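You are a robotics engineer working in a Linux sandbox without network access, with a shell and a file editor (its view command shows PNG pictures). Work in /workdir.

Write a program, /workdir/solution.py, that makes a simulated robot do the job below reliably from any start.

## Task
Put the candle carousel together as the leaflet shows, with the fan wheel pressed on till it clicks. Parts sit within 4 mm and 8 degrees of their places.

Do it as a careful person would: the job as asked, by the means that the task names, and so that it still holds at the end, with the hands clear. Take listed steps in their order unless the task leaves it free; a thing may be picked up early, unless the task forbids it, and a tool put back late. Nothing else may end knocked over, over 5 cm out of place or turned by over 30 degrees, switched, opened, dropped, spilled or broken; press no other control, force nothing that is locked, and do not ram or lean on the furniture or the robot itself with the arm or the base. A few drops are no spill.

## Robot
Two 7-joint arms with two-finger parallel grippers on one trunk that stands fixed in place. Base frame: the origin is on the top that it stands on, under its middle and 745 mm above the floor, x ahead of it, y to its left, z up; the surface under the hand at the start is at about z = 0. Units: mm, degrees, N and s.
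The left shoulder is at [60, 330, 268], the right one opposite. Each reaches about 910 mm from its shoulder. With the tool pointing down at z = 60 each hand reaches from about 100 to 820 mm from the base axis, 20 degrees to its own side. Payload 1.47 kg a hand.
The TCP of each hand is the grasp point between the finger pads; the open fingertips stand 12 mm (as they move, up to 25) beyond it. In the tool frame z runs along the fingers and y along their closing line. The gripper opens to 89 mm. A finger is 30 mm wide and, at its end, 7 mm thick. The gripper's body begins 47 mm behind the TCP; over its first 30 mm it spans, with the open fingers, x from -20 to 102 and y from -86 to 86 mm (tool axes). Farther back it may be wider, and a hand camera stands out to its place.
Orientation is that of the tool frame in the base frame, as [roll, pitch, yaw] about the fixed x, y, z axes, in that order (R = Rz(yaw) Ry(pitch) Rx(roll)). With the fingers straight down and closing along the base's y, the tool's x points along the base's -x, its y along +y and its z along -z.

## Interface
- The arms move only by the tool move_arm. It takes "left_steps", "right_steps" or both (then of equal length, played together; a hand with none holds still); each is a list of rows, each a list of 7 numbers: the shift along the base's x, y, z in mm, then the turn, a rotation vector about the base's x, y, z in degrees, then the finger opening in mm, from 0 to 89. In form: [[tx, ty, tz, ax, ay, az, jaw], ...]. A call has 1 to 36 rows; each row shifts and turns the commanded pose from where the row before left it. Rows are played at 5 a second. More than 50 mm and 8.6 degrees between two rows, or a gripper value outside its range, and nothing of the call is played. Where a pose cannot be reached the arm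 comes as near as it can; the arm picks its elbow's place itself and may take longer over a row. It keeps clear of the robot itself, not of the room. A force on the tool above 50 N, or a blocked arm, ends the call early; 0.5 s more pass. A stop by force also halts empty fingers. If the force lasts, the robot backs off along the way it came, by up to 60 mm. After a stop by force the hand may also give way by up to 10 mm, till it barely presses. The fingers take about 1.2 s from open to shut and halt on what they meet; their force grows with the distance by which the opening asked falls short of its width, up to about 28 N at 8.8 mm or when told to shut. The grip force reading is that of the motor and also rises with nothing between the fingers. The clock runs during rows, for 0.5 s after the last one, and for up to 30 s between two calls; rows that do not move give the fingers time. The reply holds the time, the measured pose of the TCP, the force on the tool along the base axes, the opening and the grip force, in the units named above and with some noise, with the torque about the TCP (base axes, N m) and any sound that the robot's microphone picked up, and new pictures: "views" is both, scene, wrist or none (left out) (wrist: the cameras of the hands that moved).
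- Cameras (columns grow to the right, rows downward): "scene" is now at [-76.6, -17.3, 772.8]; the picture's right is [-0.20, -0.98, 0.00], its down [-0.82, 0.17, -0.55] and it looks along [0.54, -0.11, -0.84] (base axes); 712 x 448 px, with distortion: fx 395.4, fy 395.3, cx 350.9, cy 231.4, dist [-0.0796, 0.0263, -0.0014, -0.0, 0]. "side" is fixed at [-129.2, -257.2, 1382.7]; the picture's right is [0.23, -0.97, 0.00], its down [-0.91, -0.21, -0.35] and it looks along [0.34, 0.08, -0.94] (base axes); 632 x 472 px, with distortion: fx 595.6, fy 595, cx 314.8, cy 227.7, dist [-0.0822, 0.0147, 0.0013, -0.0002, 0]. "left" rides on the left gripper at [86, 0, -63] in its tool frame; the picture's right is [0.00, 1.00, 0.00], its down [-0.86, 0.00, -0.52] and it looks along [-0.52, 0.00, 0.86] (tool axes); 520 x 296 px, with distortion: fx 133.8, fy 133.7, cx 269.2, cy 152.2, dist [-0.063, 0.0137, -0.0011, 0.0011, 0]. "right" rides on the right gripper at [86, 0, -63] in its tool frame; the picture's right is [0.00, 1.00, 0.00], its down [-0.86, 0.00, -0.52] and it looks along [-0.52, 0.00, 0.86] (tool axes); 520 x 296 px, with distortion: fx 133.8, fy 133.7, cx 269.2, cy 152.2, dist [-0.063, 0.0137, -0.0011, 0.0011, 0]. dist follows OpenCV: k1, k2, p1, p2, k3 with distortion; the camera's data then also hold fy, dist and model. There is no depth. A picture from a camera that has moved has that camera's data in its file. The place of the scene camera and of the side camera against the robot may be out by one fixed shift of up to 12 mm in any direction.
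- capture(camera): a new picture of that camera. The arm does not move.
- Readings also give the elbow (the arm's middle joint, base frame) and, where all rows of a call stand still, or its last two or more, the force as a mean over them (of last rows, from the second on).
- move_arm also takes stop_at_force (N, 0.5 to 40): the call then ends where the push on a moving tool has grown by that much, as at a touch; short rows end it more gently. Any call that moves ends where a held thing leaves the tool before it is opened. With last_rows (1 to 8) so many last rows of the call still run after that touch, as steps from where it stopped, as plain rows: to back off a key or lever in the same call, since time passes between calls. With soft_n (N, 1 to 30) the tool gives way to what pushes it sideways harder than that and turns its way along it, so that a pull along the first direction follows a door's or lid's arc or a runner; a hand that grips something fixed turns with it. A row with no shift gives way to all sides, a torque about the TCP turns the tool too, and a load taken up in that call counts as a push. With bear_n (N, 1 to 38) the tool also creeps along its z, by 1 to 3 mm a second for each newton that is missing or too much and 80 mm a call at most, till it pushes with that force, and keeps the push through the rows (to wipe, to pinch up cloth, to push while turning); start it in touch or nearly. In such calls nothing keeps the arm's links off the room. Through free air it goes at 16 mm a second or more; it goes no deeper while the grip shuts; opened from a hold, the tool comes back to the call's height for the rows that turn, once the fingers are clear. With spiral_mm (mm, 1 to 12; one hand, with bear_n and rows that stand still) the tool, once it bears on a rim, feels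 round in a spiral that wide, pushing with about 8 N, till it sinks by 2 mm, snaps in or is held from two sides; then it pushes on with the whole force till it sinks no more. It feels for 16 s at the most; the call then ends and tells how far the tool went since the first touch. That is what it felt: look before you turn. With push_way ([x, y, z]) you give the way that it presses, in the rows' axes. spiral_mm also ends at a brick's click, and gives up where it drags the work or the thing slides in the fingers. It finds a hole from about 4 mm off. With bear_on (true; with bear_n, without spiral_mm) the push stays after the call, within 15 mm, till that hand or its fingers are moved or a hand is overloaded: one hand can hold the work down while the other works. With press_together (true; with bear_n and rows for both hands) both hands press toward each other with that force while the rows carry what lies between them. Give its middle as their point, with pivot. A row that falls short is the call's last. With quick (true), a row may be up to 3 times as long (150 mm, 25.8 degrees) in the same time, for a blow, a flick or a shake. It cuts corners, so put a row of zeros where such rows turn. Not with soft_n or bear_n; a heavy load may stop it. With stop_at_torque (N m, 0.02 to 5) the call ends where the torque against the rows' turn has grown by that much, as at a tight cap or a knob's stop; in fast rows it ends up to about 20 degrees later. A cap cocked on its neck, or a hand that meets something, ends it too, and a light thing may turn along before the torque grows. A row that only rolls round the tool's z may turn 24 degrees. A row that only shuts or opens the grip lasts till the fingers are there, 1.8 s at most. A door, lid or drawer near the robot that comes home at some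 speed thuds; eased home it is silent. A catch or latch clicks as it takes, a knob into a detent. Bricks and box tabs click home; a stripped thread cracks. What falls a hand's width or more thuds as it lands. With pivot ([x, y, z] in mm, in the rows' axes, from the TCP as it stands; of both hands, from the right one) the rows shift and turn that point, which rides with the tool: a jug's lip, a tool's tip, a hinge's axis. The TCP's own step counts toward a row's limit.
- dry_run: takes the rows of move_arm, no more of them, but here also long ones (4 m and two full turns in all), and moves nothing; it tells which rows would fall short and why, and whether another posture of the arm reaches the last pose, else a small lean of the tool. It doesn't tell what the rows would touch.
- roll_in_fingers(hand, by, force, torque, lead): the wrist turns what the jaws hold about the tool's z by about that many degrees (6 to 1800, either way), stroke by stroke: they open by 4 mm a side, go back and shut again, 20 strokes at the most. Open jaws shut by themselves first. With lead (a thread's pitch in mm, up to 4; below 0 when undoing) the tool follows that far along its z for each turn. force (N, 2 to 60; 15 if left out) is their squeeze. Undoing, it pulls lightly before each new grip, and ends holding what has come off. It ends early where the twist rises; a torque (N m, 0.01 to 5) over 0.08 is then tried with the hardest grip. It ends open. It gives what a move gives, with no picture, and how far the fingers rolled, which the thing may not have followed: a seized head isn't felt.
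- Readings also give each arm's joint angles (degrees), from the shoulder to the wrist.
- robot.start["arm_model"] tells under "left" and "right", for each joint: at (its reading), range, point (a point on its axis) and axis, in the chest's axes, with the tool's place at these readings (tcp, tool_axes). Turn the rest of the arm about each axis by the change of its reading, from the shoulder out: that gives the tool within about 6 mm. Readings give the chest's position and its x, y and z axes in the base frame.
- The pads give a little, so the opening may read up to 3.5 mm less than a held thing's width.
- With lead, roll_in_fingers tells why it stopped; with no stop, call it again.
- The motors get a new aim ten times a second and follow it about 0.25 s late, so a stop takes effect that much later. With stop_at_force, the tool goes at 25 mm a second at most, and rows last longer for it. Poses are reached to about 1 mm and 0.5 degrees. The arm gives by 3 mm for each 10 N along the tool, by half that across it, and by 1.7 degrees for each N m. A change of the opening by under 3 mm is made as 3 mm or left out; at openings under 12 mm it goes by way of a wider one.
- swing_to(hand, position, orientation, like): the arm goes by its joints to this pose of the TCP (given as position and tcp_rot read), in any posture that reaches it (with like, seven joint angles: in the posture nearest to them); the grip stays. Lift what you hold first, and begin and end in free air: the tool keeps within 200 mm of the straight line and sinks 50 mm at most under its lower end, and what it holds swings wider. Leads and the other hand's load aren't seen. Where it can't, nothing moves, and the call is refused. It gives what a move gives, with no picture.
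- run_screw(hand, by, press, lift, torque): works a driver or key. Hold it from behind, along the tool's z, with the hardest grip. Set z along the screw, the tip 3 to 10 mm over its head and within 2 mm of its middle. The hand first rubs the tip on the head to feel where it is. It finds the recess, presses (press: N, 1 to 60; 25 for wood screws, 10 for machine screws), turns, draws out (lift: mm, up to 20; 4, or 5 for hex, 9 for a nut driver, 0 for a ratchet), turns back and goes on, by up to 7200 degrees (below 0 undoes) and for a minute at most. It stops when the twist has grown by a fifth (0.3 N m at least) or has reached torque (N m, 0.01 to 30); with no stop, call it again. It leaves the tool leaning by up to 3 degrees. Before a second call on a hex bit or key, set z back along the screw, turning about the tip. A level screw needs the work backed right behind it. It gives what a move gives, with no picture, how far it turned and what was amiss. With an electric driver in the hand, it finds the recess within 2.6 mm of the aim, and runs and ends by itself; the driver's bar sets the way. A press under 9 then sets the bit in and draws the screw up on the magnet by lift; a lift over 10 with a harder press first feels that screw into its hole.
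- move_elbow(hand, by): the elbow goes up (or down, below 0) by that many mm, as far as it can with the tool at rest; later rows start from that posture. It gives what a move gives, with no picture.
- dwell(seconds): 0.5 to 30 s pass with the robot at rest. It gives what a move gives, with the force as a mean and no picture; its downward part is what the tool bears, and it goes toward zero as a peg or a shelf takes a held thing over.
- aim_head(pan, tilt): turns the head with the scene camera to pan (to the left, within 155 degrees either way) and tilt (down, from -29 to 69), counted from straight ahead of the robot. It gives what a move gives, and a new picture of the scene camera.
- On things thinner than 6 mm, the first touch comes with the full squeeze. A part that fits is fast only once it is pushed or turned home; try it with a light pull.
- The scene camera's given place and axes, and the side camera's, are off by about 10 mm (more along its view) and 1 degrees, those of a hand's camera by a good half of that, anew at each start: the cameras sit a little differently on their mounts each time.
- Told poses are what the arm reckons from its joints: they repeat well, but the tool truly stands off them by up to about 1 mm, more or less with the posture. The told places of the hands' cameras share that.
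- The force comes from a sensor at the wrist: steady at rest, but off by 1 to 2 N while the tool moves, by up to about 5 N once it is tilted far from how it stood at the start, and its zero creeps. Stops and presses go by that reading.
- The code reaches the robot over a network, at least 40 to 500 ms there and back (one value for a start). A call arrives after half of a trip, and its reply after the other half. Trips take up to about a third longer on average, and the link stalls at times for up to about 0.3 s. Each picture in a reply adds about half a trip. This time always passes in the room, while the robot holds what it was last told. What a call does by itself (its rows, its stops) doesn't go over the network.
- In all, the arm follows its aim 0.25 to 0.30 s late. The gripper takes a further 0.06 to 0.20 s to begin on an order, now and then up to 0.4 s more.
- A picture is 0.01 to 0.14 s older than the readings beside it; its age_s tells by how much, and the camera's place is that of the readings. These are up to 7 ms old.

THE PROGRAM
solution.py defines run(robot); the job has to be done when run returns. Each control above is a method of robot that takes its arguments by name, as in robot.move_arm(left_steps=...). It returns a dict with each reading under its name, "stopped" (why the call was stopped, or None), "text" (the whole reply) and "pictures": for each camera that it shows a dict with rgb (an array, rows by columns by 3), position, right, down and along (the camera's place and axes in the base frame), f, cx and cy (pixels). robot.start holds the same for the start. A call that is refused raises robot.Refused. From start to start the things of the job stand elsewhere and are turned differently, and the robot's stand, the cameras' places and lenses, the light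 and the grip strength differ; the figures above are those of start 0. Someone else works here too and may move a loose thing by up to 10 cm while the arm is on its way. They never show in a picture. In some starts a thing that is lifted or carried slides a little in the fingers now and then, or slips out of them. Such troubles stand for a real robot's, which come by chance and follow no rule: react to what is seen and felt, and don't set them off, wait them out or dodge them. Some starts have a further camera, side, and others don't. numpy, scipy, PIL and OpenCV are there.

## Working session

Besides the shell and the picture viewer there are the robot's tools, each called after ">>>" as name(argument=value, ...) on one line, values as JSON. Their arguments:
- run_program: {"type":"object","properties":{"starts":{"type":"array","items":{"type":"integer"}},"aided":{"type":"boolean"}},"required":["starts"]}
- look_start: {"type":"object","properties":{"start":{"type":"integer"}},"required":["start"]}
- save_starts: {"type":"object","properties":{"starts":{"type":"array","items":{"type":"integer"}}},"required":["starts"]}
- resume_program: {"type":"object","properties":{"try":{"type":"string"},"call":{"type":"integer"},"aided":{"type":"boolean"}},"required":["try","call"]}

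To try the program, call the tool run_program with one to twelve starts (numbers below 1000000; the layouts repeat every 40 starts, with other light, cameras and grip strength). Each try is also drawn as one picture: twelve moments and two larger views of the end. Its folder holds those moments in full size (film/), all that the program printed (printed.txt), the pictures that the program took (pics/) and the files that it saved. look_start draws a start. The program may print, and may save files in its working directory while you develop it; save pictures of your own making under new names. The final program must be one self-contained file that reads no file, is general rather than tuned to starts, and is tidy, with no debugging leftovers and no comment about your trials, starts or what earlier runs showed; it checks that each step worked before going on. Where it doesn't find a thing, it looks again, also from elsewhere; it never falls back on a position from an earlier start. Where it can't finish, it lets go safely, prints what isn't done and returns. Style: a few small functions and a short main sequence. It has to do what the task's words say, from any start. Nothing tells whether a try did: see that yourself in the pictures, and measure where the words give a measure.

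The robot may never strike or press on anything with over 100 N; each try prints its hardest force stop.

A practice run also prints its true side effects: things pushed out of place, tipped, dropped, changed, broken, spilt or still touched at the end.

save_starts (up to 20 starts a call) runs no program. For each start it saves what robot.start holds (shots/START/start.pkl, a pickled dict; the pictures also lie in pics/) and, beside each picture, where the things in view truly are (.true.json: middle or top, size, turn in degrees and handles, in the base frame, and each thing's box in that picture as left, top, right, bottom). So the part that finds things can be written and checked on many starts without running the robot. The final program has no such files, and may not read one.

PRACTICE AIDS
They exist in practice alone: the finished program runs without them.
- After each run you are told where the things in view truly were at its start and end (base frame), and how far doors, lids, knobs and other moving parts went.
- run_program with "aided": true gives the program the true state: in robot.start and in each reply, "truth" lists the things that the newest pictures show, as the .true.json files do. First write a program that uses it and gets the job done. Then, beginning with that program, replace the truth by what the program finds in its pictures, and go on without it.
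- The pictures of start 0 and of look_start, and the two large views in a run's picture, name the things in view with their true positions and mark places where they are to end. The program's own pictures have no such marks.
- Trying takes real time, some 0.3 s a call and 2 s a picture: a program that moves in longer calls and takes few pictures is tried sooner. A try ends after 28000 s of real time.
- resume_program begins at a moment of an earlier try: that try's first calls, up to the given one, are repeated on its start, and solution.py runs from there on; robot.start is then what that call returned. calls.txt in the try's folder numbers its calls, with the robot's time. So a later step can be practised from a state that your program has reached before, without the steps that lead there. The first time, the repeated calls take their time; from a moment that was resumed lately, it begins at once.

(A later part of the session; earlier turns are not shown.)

>>> run_program(starts=[251,252,253,254,255,256,257,258,259,260,261,262])

```text
start 251: the program ran to its end; ended at 1567 s after 829 calls; force stops 0; side effects: none; picture: runs/046_start251/film.png
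truly, at the start (base frame, mm): carousel base middle [295.0, -110.0, 9.0], turned -90.0 degrees; red turntable middle [420.0, 80.0, 87.0], turned -90.0 degrees; wooden fir middle [243.0, -6.0, 18.0], turned -121.0 degrees; wooden snowman middle [177.0, 41.0, 28.0], turned -2.0 degrees; wooden bell middle [419.0, 315.0, 25.0], turned 126.0 degrees; turned post middle [450.0, 175.0, 71.0], turned -90.0 degrees; red candle middle [318.0, 55.0, 41.0], turned -90.0 degrees; turned post middle [420.0, 230.0, 71.0], turned -90.0 degrees; red candle middle [318.0, 115.0, 41.0], turned -90.0 degrees; turned post middle [385.0, 175.0, 71.0], turned -90.0 degrees; red candle middle [318.0, 175.0, 41.0], turned -90.0 degrees; green crown piece middle [297.0, -303.0, 31.0], turned -30.0 degrees; fan vane middle [409.0, -577.0, 9.0], turned -116.0 degrees; fan vane middle [294.0, -452.0, 29.0], turned 90.0 degrees; fan vane middle [202.0, -529.0, 9.0], turned -55.0 degrees; fan vane middle [382.0, -452.0, 29.0], turned 90.0 degrees
truly, at the end (base frame, mm): carousel base middle [295.0, -110.0, 9.0], turned -90.0 degrees; red turntable middle [295.0, -110.0, 84.0], turned -90.0 degrees; wooden fir middle [311.0, -137.0, 56.0], turned 139.0 degrees; wooden snowman middle [310.0, -84.0, 53.0], turned -26.0 degrees; wooden bell middle [264.0, -111.0, 49.0], turned -58.0 degrees; turned post middle [359.0, -110.0, 68.0], turned -84.0 degrees; red candle middle [336.0, -182.0, 41.0], turned -93.0 degrees; turned post middle [263.0, -54.0, 68.0], turned 76.0 degrees; red candle middle [337.0, -38.0, 41.0], turned -100.0 degrees; turned post middle [263.0, -166.0, 68.0], turned 153.0 degrees; red candle middle [212.0, -111.0, 41.0], turned 140.0 degrees; green crown piece middle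 [309.0, -111.0, 123.0], turned -90.0 degrees; fan vane middle [355.0, -77.0, 181.0], turned 30.0 degrees; fan vane middle [236.0, -144.0, 181.0], turned -150.0 degrees; fan vane middle [237.0, -76.0, 181.0], turned 150.0 degrees; fan vane middle [295.0, -179.0, 181.0], turned -90.0 degrees
The carousel is complete.
calls 829 pics 172 real 1104 cpu 136 built 19

start 252: the program ran to its end; ended at 1740 s after 889 calls; force stops 0; side effects: none; picture: runs/046_start252/film.png
truly, at the start (base frame, mm): carousel base middle [388.0, -60.0, 9.0], turned -88.0 degrees; red turntable middle [470.0, 130.0, 87.0], turned -90.0 degrees; wooden fir middle [552.0, 182.0, 31.0], turned 150.0 degrees; wooden snowman middle [213.0, 5.0, 28.0], turned 154.0 degrees; wooden bell middle [241.0, 73.0, 25.0], turned 19.0 degrees; turned post middle [500.0, 225.0, 71.0], turned -90.0 degrees; red candle middle [368.0, 105.0, 41.0], turned -90.0 degrees; turned post middle [470.0, 280.0, 71.0], turned -90.0 degrees; red candle middle [368.0, 165.0, 41.0], turned -90.0 degrees; turned post middle [435.0, 225.0, 71.0], turned -90.0 degrees; red candle middle [368.0, 225.0, 41.0], turned -90.0 degrees; green crown piece middle [347.0, -253.0, 31.0], turned -30.0 degrees; fan vane middle [300.0, -402.0, 29.0], turned 90.0 degrees; fan vane middle [344.0, -402.0, 29.0], turned 90.0 degrees; fan vane middle [467.0, -476.0, 21.0], turned 95.0 degrees; fan vane middle [376.0, -529.0, 9.0], turned -112.0 degrees
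truly, at the end (base frame, mm): carousel base middle [389.0, -60.0, 9.0], turned -88.0 degrees; red turntable middle [389.0, -60.0, 84.0], turned -86.0 degrees; wooden fir middle [406.0, -85.0, 56.0], turned 37.0 degrees; wooden snowman middle [403.0, -32.0, 53.0], turned 145.0 degrees; wooden bell middle [358.0, -62.0, 49.0], turned -58.0 degrees; turned post middle [359.0, -116.0, 68.0], turned -145.0 degrees; red candle middle [432.0, -131.0, 41.0], turned -86.0 degrees; turned post middle [355.0, -5.0, 68.0], turned 17.0 degrees; red candle middle [428.0, 13.0, 41.0], turned -92.0 degrees; turned post middle [452.0, -58.0, 68.0], turned -140.0 degrees; red candle middle [306.0, -62.0, 41.0], turned 141.0 degrees; green crown piece middle [382.0, -48.0, 123.0], turned 32.0 degrees; fan vane middle [391.0, -128.0, 181.0], turned -88.0 degrees; fan vane middle [331.0, -96.0, 181.0], turned -148.0 degrees; fan vane middle [449.0, -92.0, 181.0], turned -28.0 degrees; fan vane middle [446.0, -24.0, 181.0], turned 32.0 degrees
Trouble: the vane is upside down
Trouble: the other hand cannot take the vane
The carousel is complete.
calls 889 pics 177 real 1192 cpu 134 built 19

start 253: the program ran to its end; ended at 1433 s after 762 calls; force stops 0; side effects: none; picture: runs/046_start253/film.png
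truly, at the start (base frame, mm): carousel base middle [341.0, -112.0, 9.0], turned -92.0 degrees; red turntable middle [470.0, 80.0, 87.0], turned -90.0 degrees; wooden fir middle [279.0, 308.0, 31.0], turned 63.0 degrees; wooden snowman middle [220.0, 199.0, 28.0], turned -49.0 degrees; wooden bell middle [403.0, 293.0, 25.0], turned -71.0 degrees; turned post middle [500.0, 175.0, 71.0], turned -90.0 degrees; red candle middle [368.0, 55.0, 41.0], turned -90.0 degrees; turned post middle [470.0, 230.0, 71.0], turned -90.0 degrees; red candle middle [368.0, 115.0, 41.0], turned -90.0 degrees; turned post middle [435.0, 175.0, 71.0], turned -90.0 degrees; red candle middle [368.0, 175.0, 41.0], turned -90.0 degrees; green crown piece middle [347.0, -303.0, 31.0], turned -30.0 degrees; fan vane middle [300.0, -452.0, 29.0], turned 90.0 degrees; fan vane middle [306.0, -560.0, 9.0], turned -172.0 degrees; fan vane middle [388.0, -452.0, 29.0], turned 90.0 degrees; fan vane middle [432.0, -452.0, 29.0], turned 90.0 degrees
truly, at the end (base frame, mm): carousel base middle [341.0, -112.0, 9.0], turned -92.0 degrees; red turntable middle [341.0, -112.0, 84.0], turned -91.0 degrees; wooden fir middle [356.0, -138.0, 56.0], turned -7.0 degrees; wooden snowman middle [357.0, -85.0, 53.0], turned 69.0 degrees; wooden bell middle [310.0, -111.0, 49.0], turned 71.0 degrees; turned post middle [307.0, -166.0, 68.0], turned -145.0 degrees; red candle middle [380.0, -185.0, 41.0], turned -88.0 degrees; turned post middle [311.0, -55.0, 68.0], turned 16.0 degrees; red candle middle [386.0, -42.0, 41.0], turned -96.0 degrees; turned post middle [405.0, -114.0, 68.0], turned -157.0 degrees; red candle middle [258.0, -108.0, 41.0], turned 131.0 degrees; green crown piece middle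 [355.0, -112.0, 123.0], turned -92.0 degrees; fan vane middle [281.0, -144.0, 181.0], turned -152.0 degrees; fan vane middle [401.0, -80.0, 181.0], turned 28.0 degrees; fan vane middle [339.0, -179.0, 181.0], turned -92.0 degrees; fan vane middle [284.0, -75.0, 181.0], turned 147.0 degrees
The carousel is complete.
calls 762 pics 162 real 970 cpu 111 built 19

start 254: the program ran to its end; ended at 1770 s after 853 calls; force stops 0; side effects: none; picture: runs/046_start254/film.png
truly, at the start (base frame, mm): carousel base middle [329.0, -59.0, 9.0], turned -179.0 degrees; red turntable middle [470.0, 130.0, 87.0], turned -90.0 degrees; wooden fir middle [148.0, 111.0, 11.0], turned 70.0 degrees; wooden snowman middle [493.0, 328.0, 28.0], turned 104.0 degrees; wooden bell middle [233.0, 164.0, 10.0], turned -93.0 degrees; turned post middle [500.0, 225.0, 71.0], turned -90.0 degrees; red candle middle [368.0, 105.0, 41.0], turned -90.0 degrees; turned post middle [470.0, 280.0, 71.0], turned -90.0 degrees; red candle middle [368.0, 165.0, 41.0], turned -90.0 degrees; turned post middle [435.0, 225.0, 71.0], turned -90.0 degrees; red candle middle [368.0, 225.0, 41.0], turned -90.0 degrees; green crown piece middle [347.0, -253.0, 31.0], turned -30.0 degrees; fan vane middle [333.0, -492.0, 9.0], turned 178.0 degrees; fan vane middle [211.0, -420.0, 9.0], turned 81.0 degrees; fan vane middle [388.0, -402.0, 29.0], turned 90.0 degrees; fan vane middle [432.0, -402.0, 29.0], turned 90.0 degrees
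truly, at the end (base frame, mm): carousel base middle [329.0, -60.0, 9.0], turned -179.0 degrees; red turntable middle [329.0, -60.0, 84.0], turned -59.0 degrees; wooden fir middle [356.0, -75.0, 56.0], turned -72.0 degrees; wooden snowman middle [329.0, -29.0, 53.0], turned 100.0 degrees; wooden bell middle [303.0, -75.0, 49.0], turned 149.0 degrees; turned post middle [384.0, -27.0, 68.0], turned -55.0 degrees; red candle middle [327.0, 24.0, 41.0], turned -70.0 degrees; turned post middle [273.0, -29.0, 68.0], turned 111.0 degrees; red candle middle [401.0, -100.0, 41.0], turned -65.0 degrees; turned post middle [330.0, -123.0, 68.0], turned -175.0 degrees; red candle middle [258.0, -103.0, 41.0], turned 157.0 degrees; green crown piece middle [317.0, -52.0, 123.0], turned 61.0 degrees; fan vane middle [397.0, -59.0, 181.0], turned 1.0 degrees; fan vane middle [362.0, -1.0, 181.0], turned 61.0 degrees; fan vane middle [296.0, -119.0, 181.0], turned -120.0 degrees; fan vane middle [261.0, -61.0, 181.0], turned -179.0 degrees
Trouble: the other hand cannot take the finial
The carousel is complete.
calls 853 pics 185 real 1240 cpu 174 built 19

start 255: the program ran to its end; ended at 1661 s after 844 calls; force stops 0; side effects: none; picture: runs/046_start255/film.png
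truly, at the start (base frame, mm): carousel base middle [343.0, -57.0, 9.0], turned -89.0 degrees; red turntable middle [467.0, 123.0, 87.0], turned -90.0 degrees; wooden fir middle [494.0, -87.0, 31.0], turned 128.0 degrees; wooden snowman middle [238.0, 250.0, 28.0], turned -90.0 degrees; wooden bell middle [229.0, 121.0, 10.0], turned 76.0 degrees; turned post middle [497.0, 218.0, 71.0], turned -90.0 degrees; red candle middle [365.0, 97.0, 41.0], turned -90.0 degrees; turned post middle [467.0, 273.0, 71.0], turned -90.0 degrees; red candle middle [365.0, 157.0, 41.0], turned -90.0 degrees; turned post middle [432.0, 218.0, 71.0], turned -90.0 degrees; red candle middle [365.0, 217.0, 41.0], turned -90.0 degrees; green crown piece middle [347.0, -253.0, 31.0], turned -30.0 degrees; fan vane middle [433.0, -529.0, 9.0], turned -91.0 degrees; fan vane middle [635.0, -385.0, 9.0], turned -14.0 degrees; fan vane middle [345.0, -431.0, 30.0], turned -121.0 degrees; fan vane middle [204.0, -441.0, 9.0], turned -178.0 degrees
truly, at the end (base frame, mm): carousel base middle [343.0, -57.0, 9.0], turned -89.0 degrees; red turntable middle [343.0, -57.0, 84.0], turned -90.0 degrees; wooden fir middle [359.0, -83.0, 56.0], turned -154.0 degrees; wooden snowman middle [359.0, -30.0, 53.0], turned -38.0 degrees; wooden bell middle [313.0, -57.0, 49.0], turned -75.0 degrees; turned post middle [312.0, -113.0, 68.0], turned -137.0 degrees; red candle middle [384.0, 16.0, 41.0], turned -96.0 degrees; turned post middle [311.0, -2.0, 68.0], turned -43.0 degrees; red candle middle [386.0, -128.0, 41.0], turned -66.0 degrees; turned post middle [407.0, -56.0, 68.0], turned -140.0 degrees; red candle middle [260.0, -58.0, 41.0], turned 136.0 degrees; green crown piece middle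 [336.0, -44.0, 123.0], turned 30.0 degrees; fan vane middle [403.0, -90.0, 181.0], turned -29.0 degrees; fan vane middle [342.0, 11.0, 181.0], turned 91.0 degrees; fan vane middle [344.0, -125.0, 181.0], turned -90.0 degrees; fan vane middle [285.0, -23.0, 181.0], turned 150.0 degrees
Trouble: the vane slipped out
The carousel is complete.
calls 844 pics 173 real 1114 cpu 144 built 19

start 256: the program ran to its end; ended at 1855 s after 835 calls; force stops 0; side effects: none; picture: runs/046_start256/film.png
truly, at the start (base frame, mm): carousel base middle [331.0, -64.0, 9.0], turned -87.0 degrees; red turntable middle [415.0, 424.0, 80.0], turned -86.0 degrees; wooden fir middle [478.0, 48.0, 31.0], turned -120.0 degrees; wooden snowman middle [218.0, 225.0, 11.0], turned -98.0 degrees; wooden bell middle [564.0, 311.0, 25.0], turned 24.0 degrees; turned post middle [500.0, 225.0, 71.0], turned -90.0 degrees; red candle middle [368.0, 105.0, 41.0], turned -90.0 degrees; turned post middle [470.0, 280.0, 71.0], turned -90.0 degrees; red candle middle [368.0, 165.0, 41.0], turned -90.0 degrees; turned post middle [435.0, 225.0, 71.0], turned -90.0 degrees; red candle middle [368.0, 225.0, 41.0], turned -90.0 degrees; green crown piece middle [347.0, -253.0, 31.0], turned -30.0 degrees; fan vane middle [253.0, -417.0, 15.0], turned -25.0 degrees; fan vane middle [344.0, -402.0, 29.0], turned 90.0 degrees; fan vane middle [388.0, -402.0, 29.0], turned 90.0 degrees; fan vane middle [438.0, -522.0, 9.0], turned -147.0 degrees
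truly, at the end (base frame, mm): carousel base middle [332.0, -64.0, 9.0], turned -87.0 degrees; red turntable middle [332.0, -64.0, 84.0], turned 155.0 degrees; wooden fir middle [350.0, -89.0, 56.0], turned -90.0 degrees; wooden snowman middle [345.0, -36.0, 53.0], turned 110.0 degrees; wooden bell middle [301.0, -68.0, 49.0], turned 169.0 degrees; turned post middle [303.0, -122.0, 68.0], turned -130.0 degrees; red candle middle [377.0, -134.0, 41.0], turned -92.0 degrees; turned post middle [297.0, -11.0, 68.0], turned -39.0 degrees; red candle middle [369.0, 10.0, 41.0], turned -90.0 degrees; turned post middle [395.0, -61.0, 68.0], turned -150.0 degrees; red candle middle [248.0, -69.0, 41.0], turned 148.0 degrees; green crown piece middle [324.0, -53.0, 123.0], turned 33.0 degrees; fan vane middle [392.0, -96.0, 181.0], turned -28.0 degrees; fan vane middle [275.0, -101.0, 181.0], turned -147.0 degrees; fan vane middle [335.0, -132.0, 181.0], turned -87.0 degrees; fan vane middle [389.0, -28.0, 181.0], turned 33.0 degrees
Trouble: the other hand cannot take the vane
The carousel is complete.
calls 835 pics 175 real 1170 cpu 136 built 19

start 257: the program ran to its end; ended at 3953 s after 2026 calls; force stops 0; side effects: none; picture: runs/046_start257/film.png
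truly, at the start (base frame, mm): carousel base middle [307.0, -60.0, 9.0], turned -83.0 degrees; red turntable middle [470.0, 130.0, 87.0], turned -90.0 degrees; wooden fir middle [473.0, 357.0, 31.0], turned 53.0 degrees; wooden snowman middle [350.0, 355.0, 28.0], turned -76.0 degrees; wooden bell middle [512.0, 38.0, 25.0], turned 129.0 degrees; turned post middle [500.0, 225.0, 71.0], turned -90.0 degrees; red candle middle [368.0, 105.0, 41.0], turned -90.0 degrees; turned post middle [470.0, 280.0, 71.0], turned -90.0 degrees; red candle middle [368.0, 165.0, 41.0], turned -90.0 degrees; turned post middle [435.0, 225.0, 71.0], turned -90.0 degrees; red candle middle [368.0, 225.0, 41.0], turned -90.0 degrees; green crown piece middle [347.0, -253.0, 31.0], turned -30.0 degrees; fan vane middle [277.0, -389.0, 12.0], turned 177.0 degrees; fan vane middle [435.0, -508.0, 9.0], turned 147.0 degrees; fan vane middle [207.0, -485.0, 11.0], turned 165.0 degrees; fan vane middle [596.0, -442.0, 9.0], turned 51.0 degrees
truly, at the end (base frame, mm): carousel base middle [307.0, -60.0, 9.0], turned -83.0 degrees; red turntable middle [307.0, -60.0, 84.0], turned -78.0 degrees; wooden fir middle [328.0, -83.0, 56.0], turned -16.0 degrees; wooden snowman middle [316.0, -31.0, 53.0], turned -28.0 degrees; wooden bell middle [277.0, -66.0, 49.0], turned 94.0 degrees; turned post middle [370.0, -52.0, 68.0], turned -70.0 degrees; red candle middle [339.0, 17.0, 41.0], turned -89.0 degrees; turned post middle [268.0, -9.0, 68.0], turned 117.0 degrees; red candle middle [358.0, -126.0, 41.0], turned -80.0 degrees; turned post middle [282.0, -119.0, 68.0], turned 167.0 degrees; red candle middle [225.0, -71.0, 41.0], turned 136.0 degrees; green crown piece middle [299.0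, -49.0, 123.0], turned 37.0 degrees; fan vane middle [242.0, -37.0, 181.0], turned 161.0 degrees; fan vane middle [294.0, 7.0, 181.0], turned 101.0 degrees; fan vane middle [358.0, -16.0, 181.0], turned 40.0 degrees; fan vane middle [371.0, -82.0, 181.0], turned -19.0 degrees
Trouble: the other hand cannot take the finial
Trouble: no finial is to be seen
Trouble: no finial is to be seen
Trouble: no finial is to be seen
Trouble: no finial is to be seen
Trouble: no finial is to be seen
Trouble: no finial is to be seen
Trouble: no finial is to be seen
Trouble: no finial is to be seen
Trouble: no finial is to be seen
Trouble: no finial is to be seen
A view is left out: no free way for the left hand
Trouble: no finial is to be seen
Trouble: no finial is to be seen
Trouble: no finial is to be seen
Trouble: the other hand cannot take the finial
Not done: finial
calls 2026 pics 579 real 2367 cpu 393 built 19

start 258: the program ran to its end; ended at 1858 s after 807 calls; force stops 0; side effects: none; picture: runs/046_start258/film.png
truly, at the start (base frame, mm): carousel base middle [286.0, -53.0, 9.0], turned -85.0 degrees; red turntable middle [478.0, -15.0, 80.0], turned 2.0 degrees; wooden fir middle [582.0, 217.0, 31.0], turned -141.0 degrees; wooden snowman middle [262.0, 329.0, 28.0], turned 62.0 degrees; wooden bell middle [366.0, 352.0, 10.0], turned -48.0 degrees; turned post middle [500.0, 225.0, 71.0], turned -90.0 degrees; red candle middle [368.0, 105.0, 41.0], turned -90.0 degrees; turned post middle [470.0, 280.0, 71.0], turned -90.0 degrees; red candle middle [368.0, 165.0, 41.0], turned -90.0 degrees; turned post middle [435.0, 225.0, 71.0], turned -90.0 degrees; red candle middle [368.0, 225.0, 41.0], turned -90.0 degrees; green crown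 piece middle [340.0, -274.0, 31.0], turned -36.0 degrees; fan vane middle [278.0, -418.0, 29.0], turned 84.0 degrees; fan vane middle [322.0, -423.0, 29.0], turned 84.0 degrees; fan vane middle [203.0, -471.0, 6.0], turned -120.0 degrees; fan vane middle [410.0, -431.0, 29.0], turned 84.0 degrees
truly, at the end (base frame, mm): carousel base middle [286.0, -53.0, 9.0], turned -85.0 degrees; red turntable middle [286.0, -53.0, 84.0], turned 36.0 degrees; wooden fir middle [305.0, -78.0, 56.0], turned 98.0 degrees; wooden snowman middle [299.0, -25.0, 53.0], turned 124.0 degrees; wooden bell middle [256.0, -57.0, 49.0], turned 94.0 degrees; turned post middle [350.0, -48.0, 68.0], turned -83.0 degrees; red candle middle [321.0, 22.0, 41.0], turned -96.0 degrees; turned post middle [249.0, -1.0, 68.0], turned 120.0 degrees; red candle middle [334.0, -121.0, 41.0], turned -89.0 degrees; turned post middle [259.0, -112.0, 68.0], turned 163.0 degrees; red candle middle [203.0, -61.0, 41.0], turned 150.0 degrees; green crown piece middle [279.0, -42.0, 123.0], turned 35.0 degrees; fan vane middle [231.0, -92.0, 181.0], turned -145.0 degrees; fan vane middle [293.0, -121.0, 181.0], turned -85.0 degrees; fan vane middle [280.0, 15.0, 181.0], turned 95.0 degrees; fan vane middle [225.0, -25.0, 181.0], turned 156.0 degrees
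Trouble: there is no room to grip the vane
The carousel is complete.
calls 807 pics 168 real 1153 cpu 121 built 19

start 259: the program ran to its end; ended at 38 s after 13 calls; force stops 0; side effects: pressed on hall walls with the arm or base; picture: runs/046_start259/film.png
truly, at the start (base frame, mm): carousel base middle [345.0, -60.0, 9.0], turned -90.0 degrees; red turntable middle [612.0, 247.0, 80.0], turned 83.0 degrees; wooden fir middle [339.0, 328.0, 31.0], turned 115.0 degrees; wooden snowman middle [486.0, 361.0, 11.0], turned 174.0 degrees; wooden bell middle [211.0, 156.0, 25.0], turned -161.0 degrees; turned post middle [493.0, 209.0, 71.0], turned -93.0 degrees; red candle middle [354.0, 97.0, 41.0], turned -93.0 degrees; turned post middle [466.0, 265.0, 71.0], turned -93.0 degrees; red candle middle [357.0, 156.0, 41.0], turned -93.0 degrees; turned post middle [428.0, 213.0, 71.0], turned -93.0 degrees; red candle middle [361.0, 216.0, 41.0], turned -93.0 degrees; green crown piece middle [347.0, -253.0, 31.0], turned -30.0 degrees; fan vane middle [340.0, -501.0, 9.0], turned -176.0 degrees; fan vane middle [575.0, -498.0, 9.0], turned -10.0 degrees; fan vane middle [388.0, -402.0, 29.0], turned 90.0 degrees; fan vane middle [622.0, -321.0, 9.0], turned -12.0 degrees
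truly, at the end (base frame, mm): carousel base middle [345.0, -60.0, 9.0], turned -90.0 degrees; red turntable middle [612.0, 247.0, 80.0], turned 83.0 degrees; wooden fir middle [339.0, 328.0, 31.0], turned 115.0 degrees; wooden snowman middle [486.0, 361.0, 11.0], turned 174.0 degrees; wooden bell middle [211.0, 156.0, 25.0], turned -161.0 degrees; turned post middle [493.0, 209.0, 71.0], turned -93.0 degrees; red candle middle [354.0, 97.0, 41.0], turned -93.0 degrees; turned post middle [466.0, 265.0, 71.0], turned -93.0 degrees; red candle middle [357.0, 156.0, 41.0], turned -93.0 degrees; turned post middle [428.0, 213.0, 71.0], turned -93.0 degrees; red candle middle [361.0, 216.0, 41.0], turned -93.0 degrees; green crown piece middle [347.0, -253.0, 31.0], turned -30.0 degrees; fan vane middle [340.0, -501.0, 9.0], turned -176.0 degrees; fan vane middle [575.0, -498.0, 9.0], turned -10.0 degrees; fan vane middle [388.0, -402.0, 29.0], turned 90.0 degrees; fan vane middle [622.0, -321.0, 9.0], turned -12.0 degrees
A view is left out: no free way for the left hand
A view is left out: no free way for the left hand
A view is left out: no free way for the left hand
A view is left out: no free way for the left hand
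A view is left out: no free way for the left hand
A view is left out: no free way for the left hand
A view is left out: no free way for the left hand
A view is left out: no free way for the left hand
A view is left out: no free way for the left hand
A view is left out: no free way for the left hand
A view is left out: no free way for the left hand
A view is left out: no free way for the left hand
Trouble: no hand gets a view of the table
Trouble: no free way for the left hand
Not done: turntable, fir, snowman, bell, post, crown, candle, wheel, vane, finial
calls 13 pics 0 real 34 cpu 17 built -1

start 260: the program ran to its end; ended at 1838 s after 929 calls; force stops 0; side effects: none; picture: runs/046_start260/film.png
truly, at the start (base frame, mm): carousel base middle [392.0, -59.0, 9.0], turned -85.0 degrees; red turntable middle [470.0, 130.0, 87.0], turned -90.0 degrees; wooden fir middle [231.0, 188.0, 31.0], turned 88.0 degrees; wooden snowman middle [488.0, 336.0, 28.0], turned -28.0 degrees; wooden bell middle [391.0, 329.0, 25.0], turned -152.0 degrees; turned post middle [500.0, 225.0, 71.0], turned -90.0 degrees; red candle middle [368.0, 105.0, 41.0], turned -90.0 degrees; turned post middle [470.0, 280.0, 71.0], turned -90.0 degrees; red candle middle [368.0, 165.0, 41.0], turned -90.0 degrees; turned post middle [435.0, 225.0, 71.0], turned -90.0 degrees; red candle middle [368.0, 225.0, 41.0], turned -90.0 degrees; green crown piece middle [347.0, -253.0, 31.0], turned -30.0 degrees; fan vane middle [221.0, -491.0, 9.0], turned -132.0 degrees; fan vane middle [344.0, -402.0, 29.0], turned 90.0 degrees; fan vane middle [620.0, -309.0, 9.0], turned -19.0 degrees; fan vane middle [432.0, -402.0, 29.0], turned 90.0 degrees
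truly, at the end (base frame, mm): carousel base middle [392.0, -59.0, 9.0], turned -85.0 degrees; red turntable middle [392.0, -59.0, 84.0], turned 35.0 degrees; wooden fir middle [410.0, -84.0, 56.0], turned 91.0 degrees; wooden snowman middle [405.0, -31.0, 53.0], turned -40.0 degrees; wooden bell middle [362.0, -62.0, 49.0], turned -38.0 degrees; turned post middle [365.0, -117.0, 68.0], turned -143.0 degrees; red candle middle [427.0, 17.0, 41.0], turned -97.0 degrees; turned post middle [355.0, -6.0, 68.0], turned 15.0 degrees; red candle middle [440.0, -127.0, 41.0], turned -85.0 degrees; turned post middle [456.0, -53.0, 68.0], turned -139.0 degrees; red candle middle [309.0, -66.0, 41.0], turned 150.0 degrees; green crown piece middle [384.0, -48.0, 123.0], turned 35.0 degrees; fan vane middle [449.0, -21.0, 181.0], turned 34.0 degrees; fan vane middle [397.0, -126.0, 181.0], turned -86.0 degrees; fan vane middle [453.0, -88.0, 181.0], turned -26.0 degrees; fan vane middle [336.0, -97.0, 181.0], turned -146.0 degrees
Trouble: no free way for the right hand
Trouble: no free way for the right hand
Trouble: no free way for the right hand
Trouble: the vane slipped out
Trouble: the vane slipped out
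Trouble: the fingers missed the vane: they stood at 16 mm
The carousel is complete.
calls 929 pics 184 real 1227 cpu 159 built 19

start 261: the program ran to its end; ended at 1623 s after 835 calls; force stops 0; side effects: none; picture: runs/046_start261/film.png
truly, at the start (base frame, mm): carousel base middle [345.0, -60.0, 9.0], turned -90.0 degrees; red turntable middle [470.0, 130.0, 87.0], turned -90.0 degrees; wooden fir middle [487.0, 48.0, 31.0], turned 84.0 degrees; wooden snowman middle [271.0, 318.0, 28.0], turned 167.0 degrees; wooden bell middle [478.0, 330.0, 25.0], turned -133.0 degrees; turned post middle [500.0, 225.0, 71.0], turned -90.0 degrees; red candle middle [368.0, 105.0, 41.0], turned -90.0 degrees; turned post middle [470.0, 280.0, 71.0], turned -90.0 degrees; red candle middle [368.0, 165.0, 41.0], turned -90.0 degrees; turned post middle [435.0, 225.0, 71.0], turned -90.0 degrees; red candle middle [368.0, 225.0, 41.0], turned -90.0 degrees; green crown piece middle [299.0, -249.0, 31.0], turned -29.0 degrees; fan vane middle [206.0, -440.0, 11.0], turned 72.0 degrees; fan vane middle [300.0, -398.0, 29.0], turned 91.0 degrees; fan vane middle [344.0, -397.0, 29.0], turned 91.0 degrees; fan vane middle [440.0, -506.0, 9.0], turned -4.0 degrees
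truly, at the end (base frame, mm): carousel base middle [345.0, -60.0, 9.0], turned -90.0 degrees; red turntable middle [345.0, -60.0, 84.0], turned -89.0 degrees; wooden fir middle [361.0, -86.0, 56.0], turned 118.0 degrees; wooden snowman middle [360.0, -33.0, 53.0], turned -72.0 degrees; wooden bell middle [315.0, -61.0, 49.0], turned -26.0 degrees; turned post middle [313.0, -116.0, 68.0], turned -137.0 degrees; red candle middle [386.0, -132.0, 41.0], turned -93.0 degrees; turned post middle [313.0, -5.0, 68.0], turned 0.0 degrees; red candle middle [387.0, 12.0, 41.0], turned -106.0 degrees; turned post middle [409.0, -60.0, 68.0], turned -145.0 degrees; red candle middle [262.0, -60.0, 41.0], turned 139.0 degrees; green crown piece middle [338.0, -48.0, 123.0], turned 30.0 degrees; fan vane middle [404.0, -94.0, 181.0], turned -30.0 degrees; fan vane middle [345.0, -128.0, 181.0], turned -90.0 degrees; fan vane middle [287.0, -94.0, 181.0], turned -150.0 degrees; fan vane middle [345.0, 8.0, 181.0], turned 90.0 degrees
Trouble: the vane is not where it was
Trouble: the other hand cannot take the vane
The carousel is complete.
calls 835 pics 173 real 1073 cpu 131 built 19

start 262: the program ran to its end; ended at 1644 s after 796 calls; force stops 0; side effects: none; picture: runs/046_start262/film.png
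truly, at the start (base frame, mm): carousel base middle [332.0, -64.0, 9.0], turned -91.0 degrees; red turntable middle [645.0, 263.0, 80.0], turned 115.0 degrees; wooden fir middle [473.0, 13.0, 31.0], turned 92.0 degrees; wooden snowman middle [358.0, 382.0, 28.0], turned -162.0 degrees; wooden bell middle [204.0, 99.0, 25.0], turned -104.0 degrees; turned post middle [500.0, 225.0, 71.0], turned -90.0 degrees; red candle middle [368.0, 105.0, 41.0], turned -90.0 degrees; turned post middle [470.0, 280.0, 71.0], turned -90.0 degrees; red candle middle [368.0, 165.0, 41.0], turned -90.0 degrees; turned post middle [435.0, 225.0, 71.0], turned -90.0 degrees; red candle middle [368.0, 225.0, 41.0], turned -90.0 degrees; green crown piece middle [347.0, -253.0, 31.0], turned -30.0 degrees; fan vane middle [199.0, -292.0, 9.0], turned 101.0 degrees; fan vane middle [574.0, -461.0, 9.0], turned -99.0 degrees; fan vane middle [447.0, -506.0, 9.0], turned 151.0 degrees; fan vane middle [432.0, -402.0, 29.0], turned 90.0 degrees
truly, at the end (base frame, mm): carousel base middle [333.0, -64.0, 9.0], turned -91.0 degrees; red turntable middle [333.0, -64.0, 84.0], turned 27.0 degrees; wooden fir middle [347.0, -91.0, 56.0], turned 98.0 degrees; wooden snowman middle [350.0, -38.0, 53.0], turned -115.0 degrees; wooden bell middle [302.0, -62.0, 49.0], turned 143.0 degrees; turned post middle [299.0, -119.0, 68.0], turned -144.0 degrees; red candle middle [375.0, 8.0, 41.0], turned -95.0 degrees; turned post middle [301.0, -8.0, 68.0], turned 3.0 degrees; red candle middle [373.0, -137.0, 41.0], turned -101.0 degrees; turned post middle [396.0, -65.0, 68.0], turned -140.0 degrees; red candle middle [249.0, -62.0, 41.0], turned 144.0 degrees; green crown piece middle [326.0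, -52.0, 123.0], turned 29.0 degrees; fan vane middle [274.0, -97.0, 181.0], turned -151.0 degrees; fan vane middle [391.0, -99.0, 181.0], turned -31.0 degrees; fan vane middle [392.0, -31.0, 181.0], turned 29.0 degrees; fan vane middle [331.0, -132.0, 181.0], turned -91.0 degrees
The carousel is complete.
calls 796 pics 166 real 1061 cpu 131 built 19
```

```bash
cd /workdir; ls; wc -l src/*; cat runs/046_start259/trace.txt | head -60; cat runs/046_start259/calls.txt | head -40
```

```text
a1.py
a10.py
a11.py
a12.py
a13.py
a14.py
a15.py
a16.py
a17.py
a18.py
a19.py
a2.py
a20.py
a21.py
a22.py
a23.py
a24.py
a25.py
a26.py
a27.py
a28.py
a29.py
a3.py
a30.py
a31.py
a32.py
a33.py
a34.py
a35.py
a36.py
a37.py
a38.py
a39.py
a4.py
a40.py
a41.py
a42.py
a43.py
a44.py
a45.py
a46.py
a47.py
a5.py
a6.py
a7.py
a8.py
a9.py
base0.py
build.sh
cal0.py
cal0_left.npy
cal0_right.npy
cal1.py
cal1_left.npy
cal1_right.npy
dump.py
dv.py
e1.py
e2.py
e3.py
e4.py
e5.py
fake.py
geo.py
gs.py
kin0.py
mont.py
ortho.py
pics
runs
rv.py
shots
sim.py
solution.py
src
st.py
start0
survey.py
t.py
t2.py
t_fin.py
t_find.py
tr.sh
tv.sh
v
   132 src/p0_geometry.py
   191 src/p1_shapes.py
   309 src/p2_vision.py
   181 src/p3_arm.py
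   206 src/p4_cell.py
   211 src/p5_grips.py
   243 src/p6_look.py
   360 src/p7_work.py
    29 src/x_collect.py
   105 src/x_dev.py
    21 src/x_ins.py
    67 src/x_phys.py
    62 src/x_phys2.py
    35 src/x_self.py
    18 src/x_self2.py
    17 src/x_swing.py
  2187 total
   0    0 survey 
   2    2   stopped: move_arm stopped in row 7 (left hand): the arm was blocked (upper arm on something outside); the commanded pose is now the measured one
   2    2   the left upper arm leant on something, up to 301 N
   6    7   roundabout L 0 5 None 0.0s
   6    7   !! travel no free way for the left hand
   6    8   roundabout L 0 5 None 0.0s
   6    8   !! travel no free way for the left hand
   6    8   roundabout L 0 5 None 0.0s
   6    8   !! travel no free way for the left hand
   6    9   roundabout L 0 5 None 0.0s
   6    9   !! travel no free way for the left hand
   6   10   roundabout L 0 5 None 0.0s
   6   10   !! travel no free way for the left hand
   6   11   roundabout L 0 5 None 0.0s
   6   11   !! travel no free way for the left hand
   6   12   roundabout L 0 5 None 0.0s
   6   12   !! travel no free way for the left hand
   7   16   roundabout L 0 5 None 0.0s
   7   16   !! travel no free way for the left hand
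   7   16   roundabout L 0 5 None 0.0s
   7   16   !! travel no free way for the left hand
   8   18   roundabout L 0 5 None 0.0s
   8   18   !! travel no free way for the left hand
   8   19   roundabout L 0 5 None 0.0s
   8   19   !! travel no free way for the left hand
   9   22   roundabout L 0 5 None 0.0s
   9   22   !! travel no free way for the left hand
   9   23   roundabout L 0 5 None 0.0s
   9   23   !! travel no free way for the left hand
  10   25   roundabout L 0 5 None 0.0s
  10   25   !! travel no free way for the left hand
  10   26   roundabout L 0 5 None 0.0s
  10   26   !! travel no free way for the left hand
  11   28   roundabout L 0 5 None 0.0s
  11   28   !! travel no free way for the left hand
  11   29   roundabout L 0 5 None 0.0s
  11   29   !! travel no free way for the left hand
  12   30   roundabout L 0 5 None 0.0s
  12   30   !! travel no free way for the left hand
  12   30   !! survey no hand gets a view of the table
  12   31 roundabout L 0 5 None 0.0s
  12   31 !! travel no free way for the left hand
  13   34 roundabout L 0 5 None 0.0s
  13   34 !! travel no free way for the left hand
  13   34 cpu {'travel': 16, 'survey': 15}
1 1.1 s move_arm
2 4.4 s move_arm
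3 6.5 s move_elbow
4 7.9 s move_arm
5 12.0 s move_arm
6 13.2 s move_elbow
7 21.1 s swing_to
8 23.8 s swing_to
9 26.6 s swing_to
10 29.4 s swing_to
11 32.1 s swing_to
12 34.8 s swing_to
13 37.6 s swing_to
```

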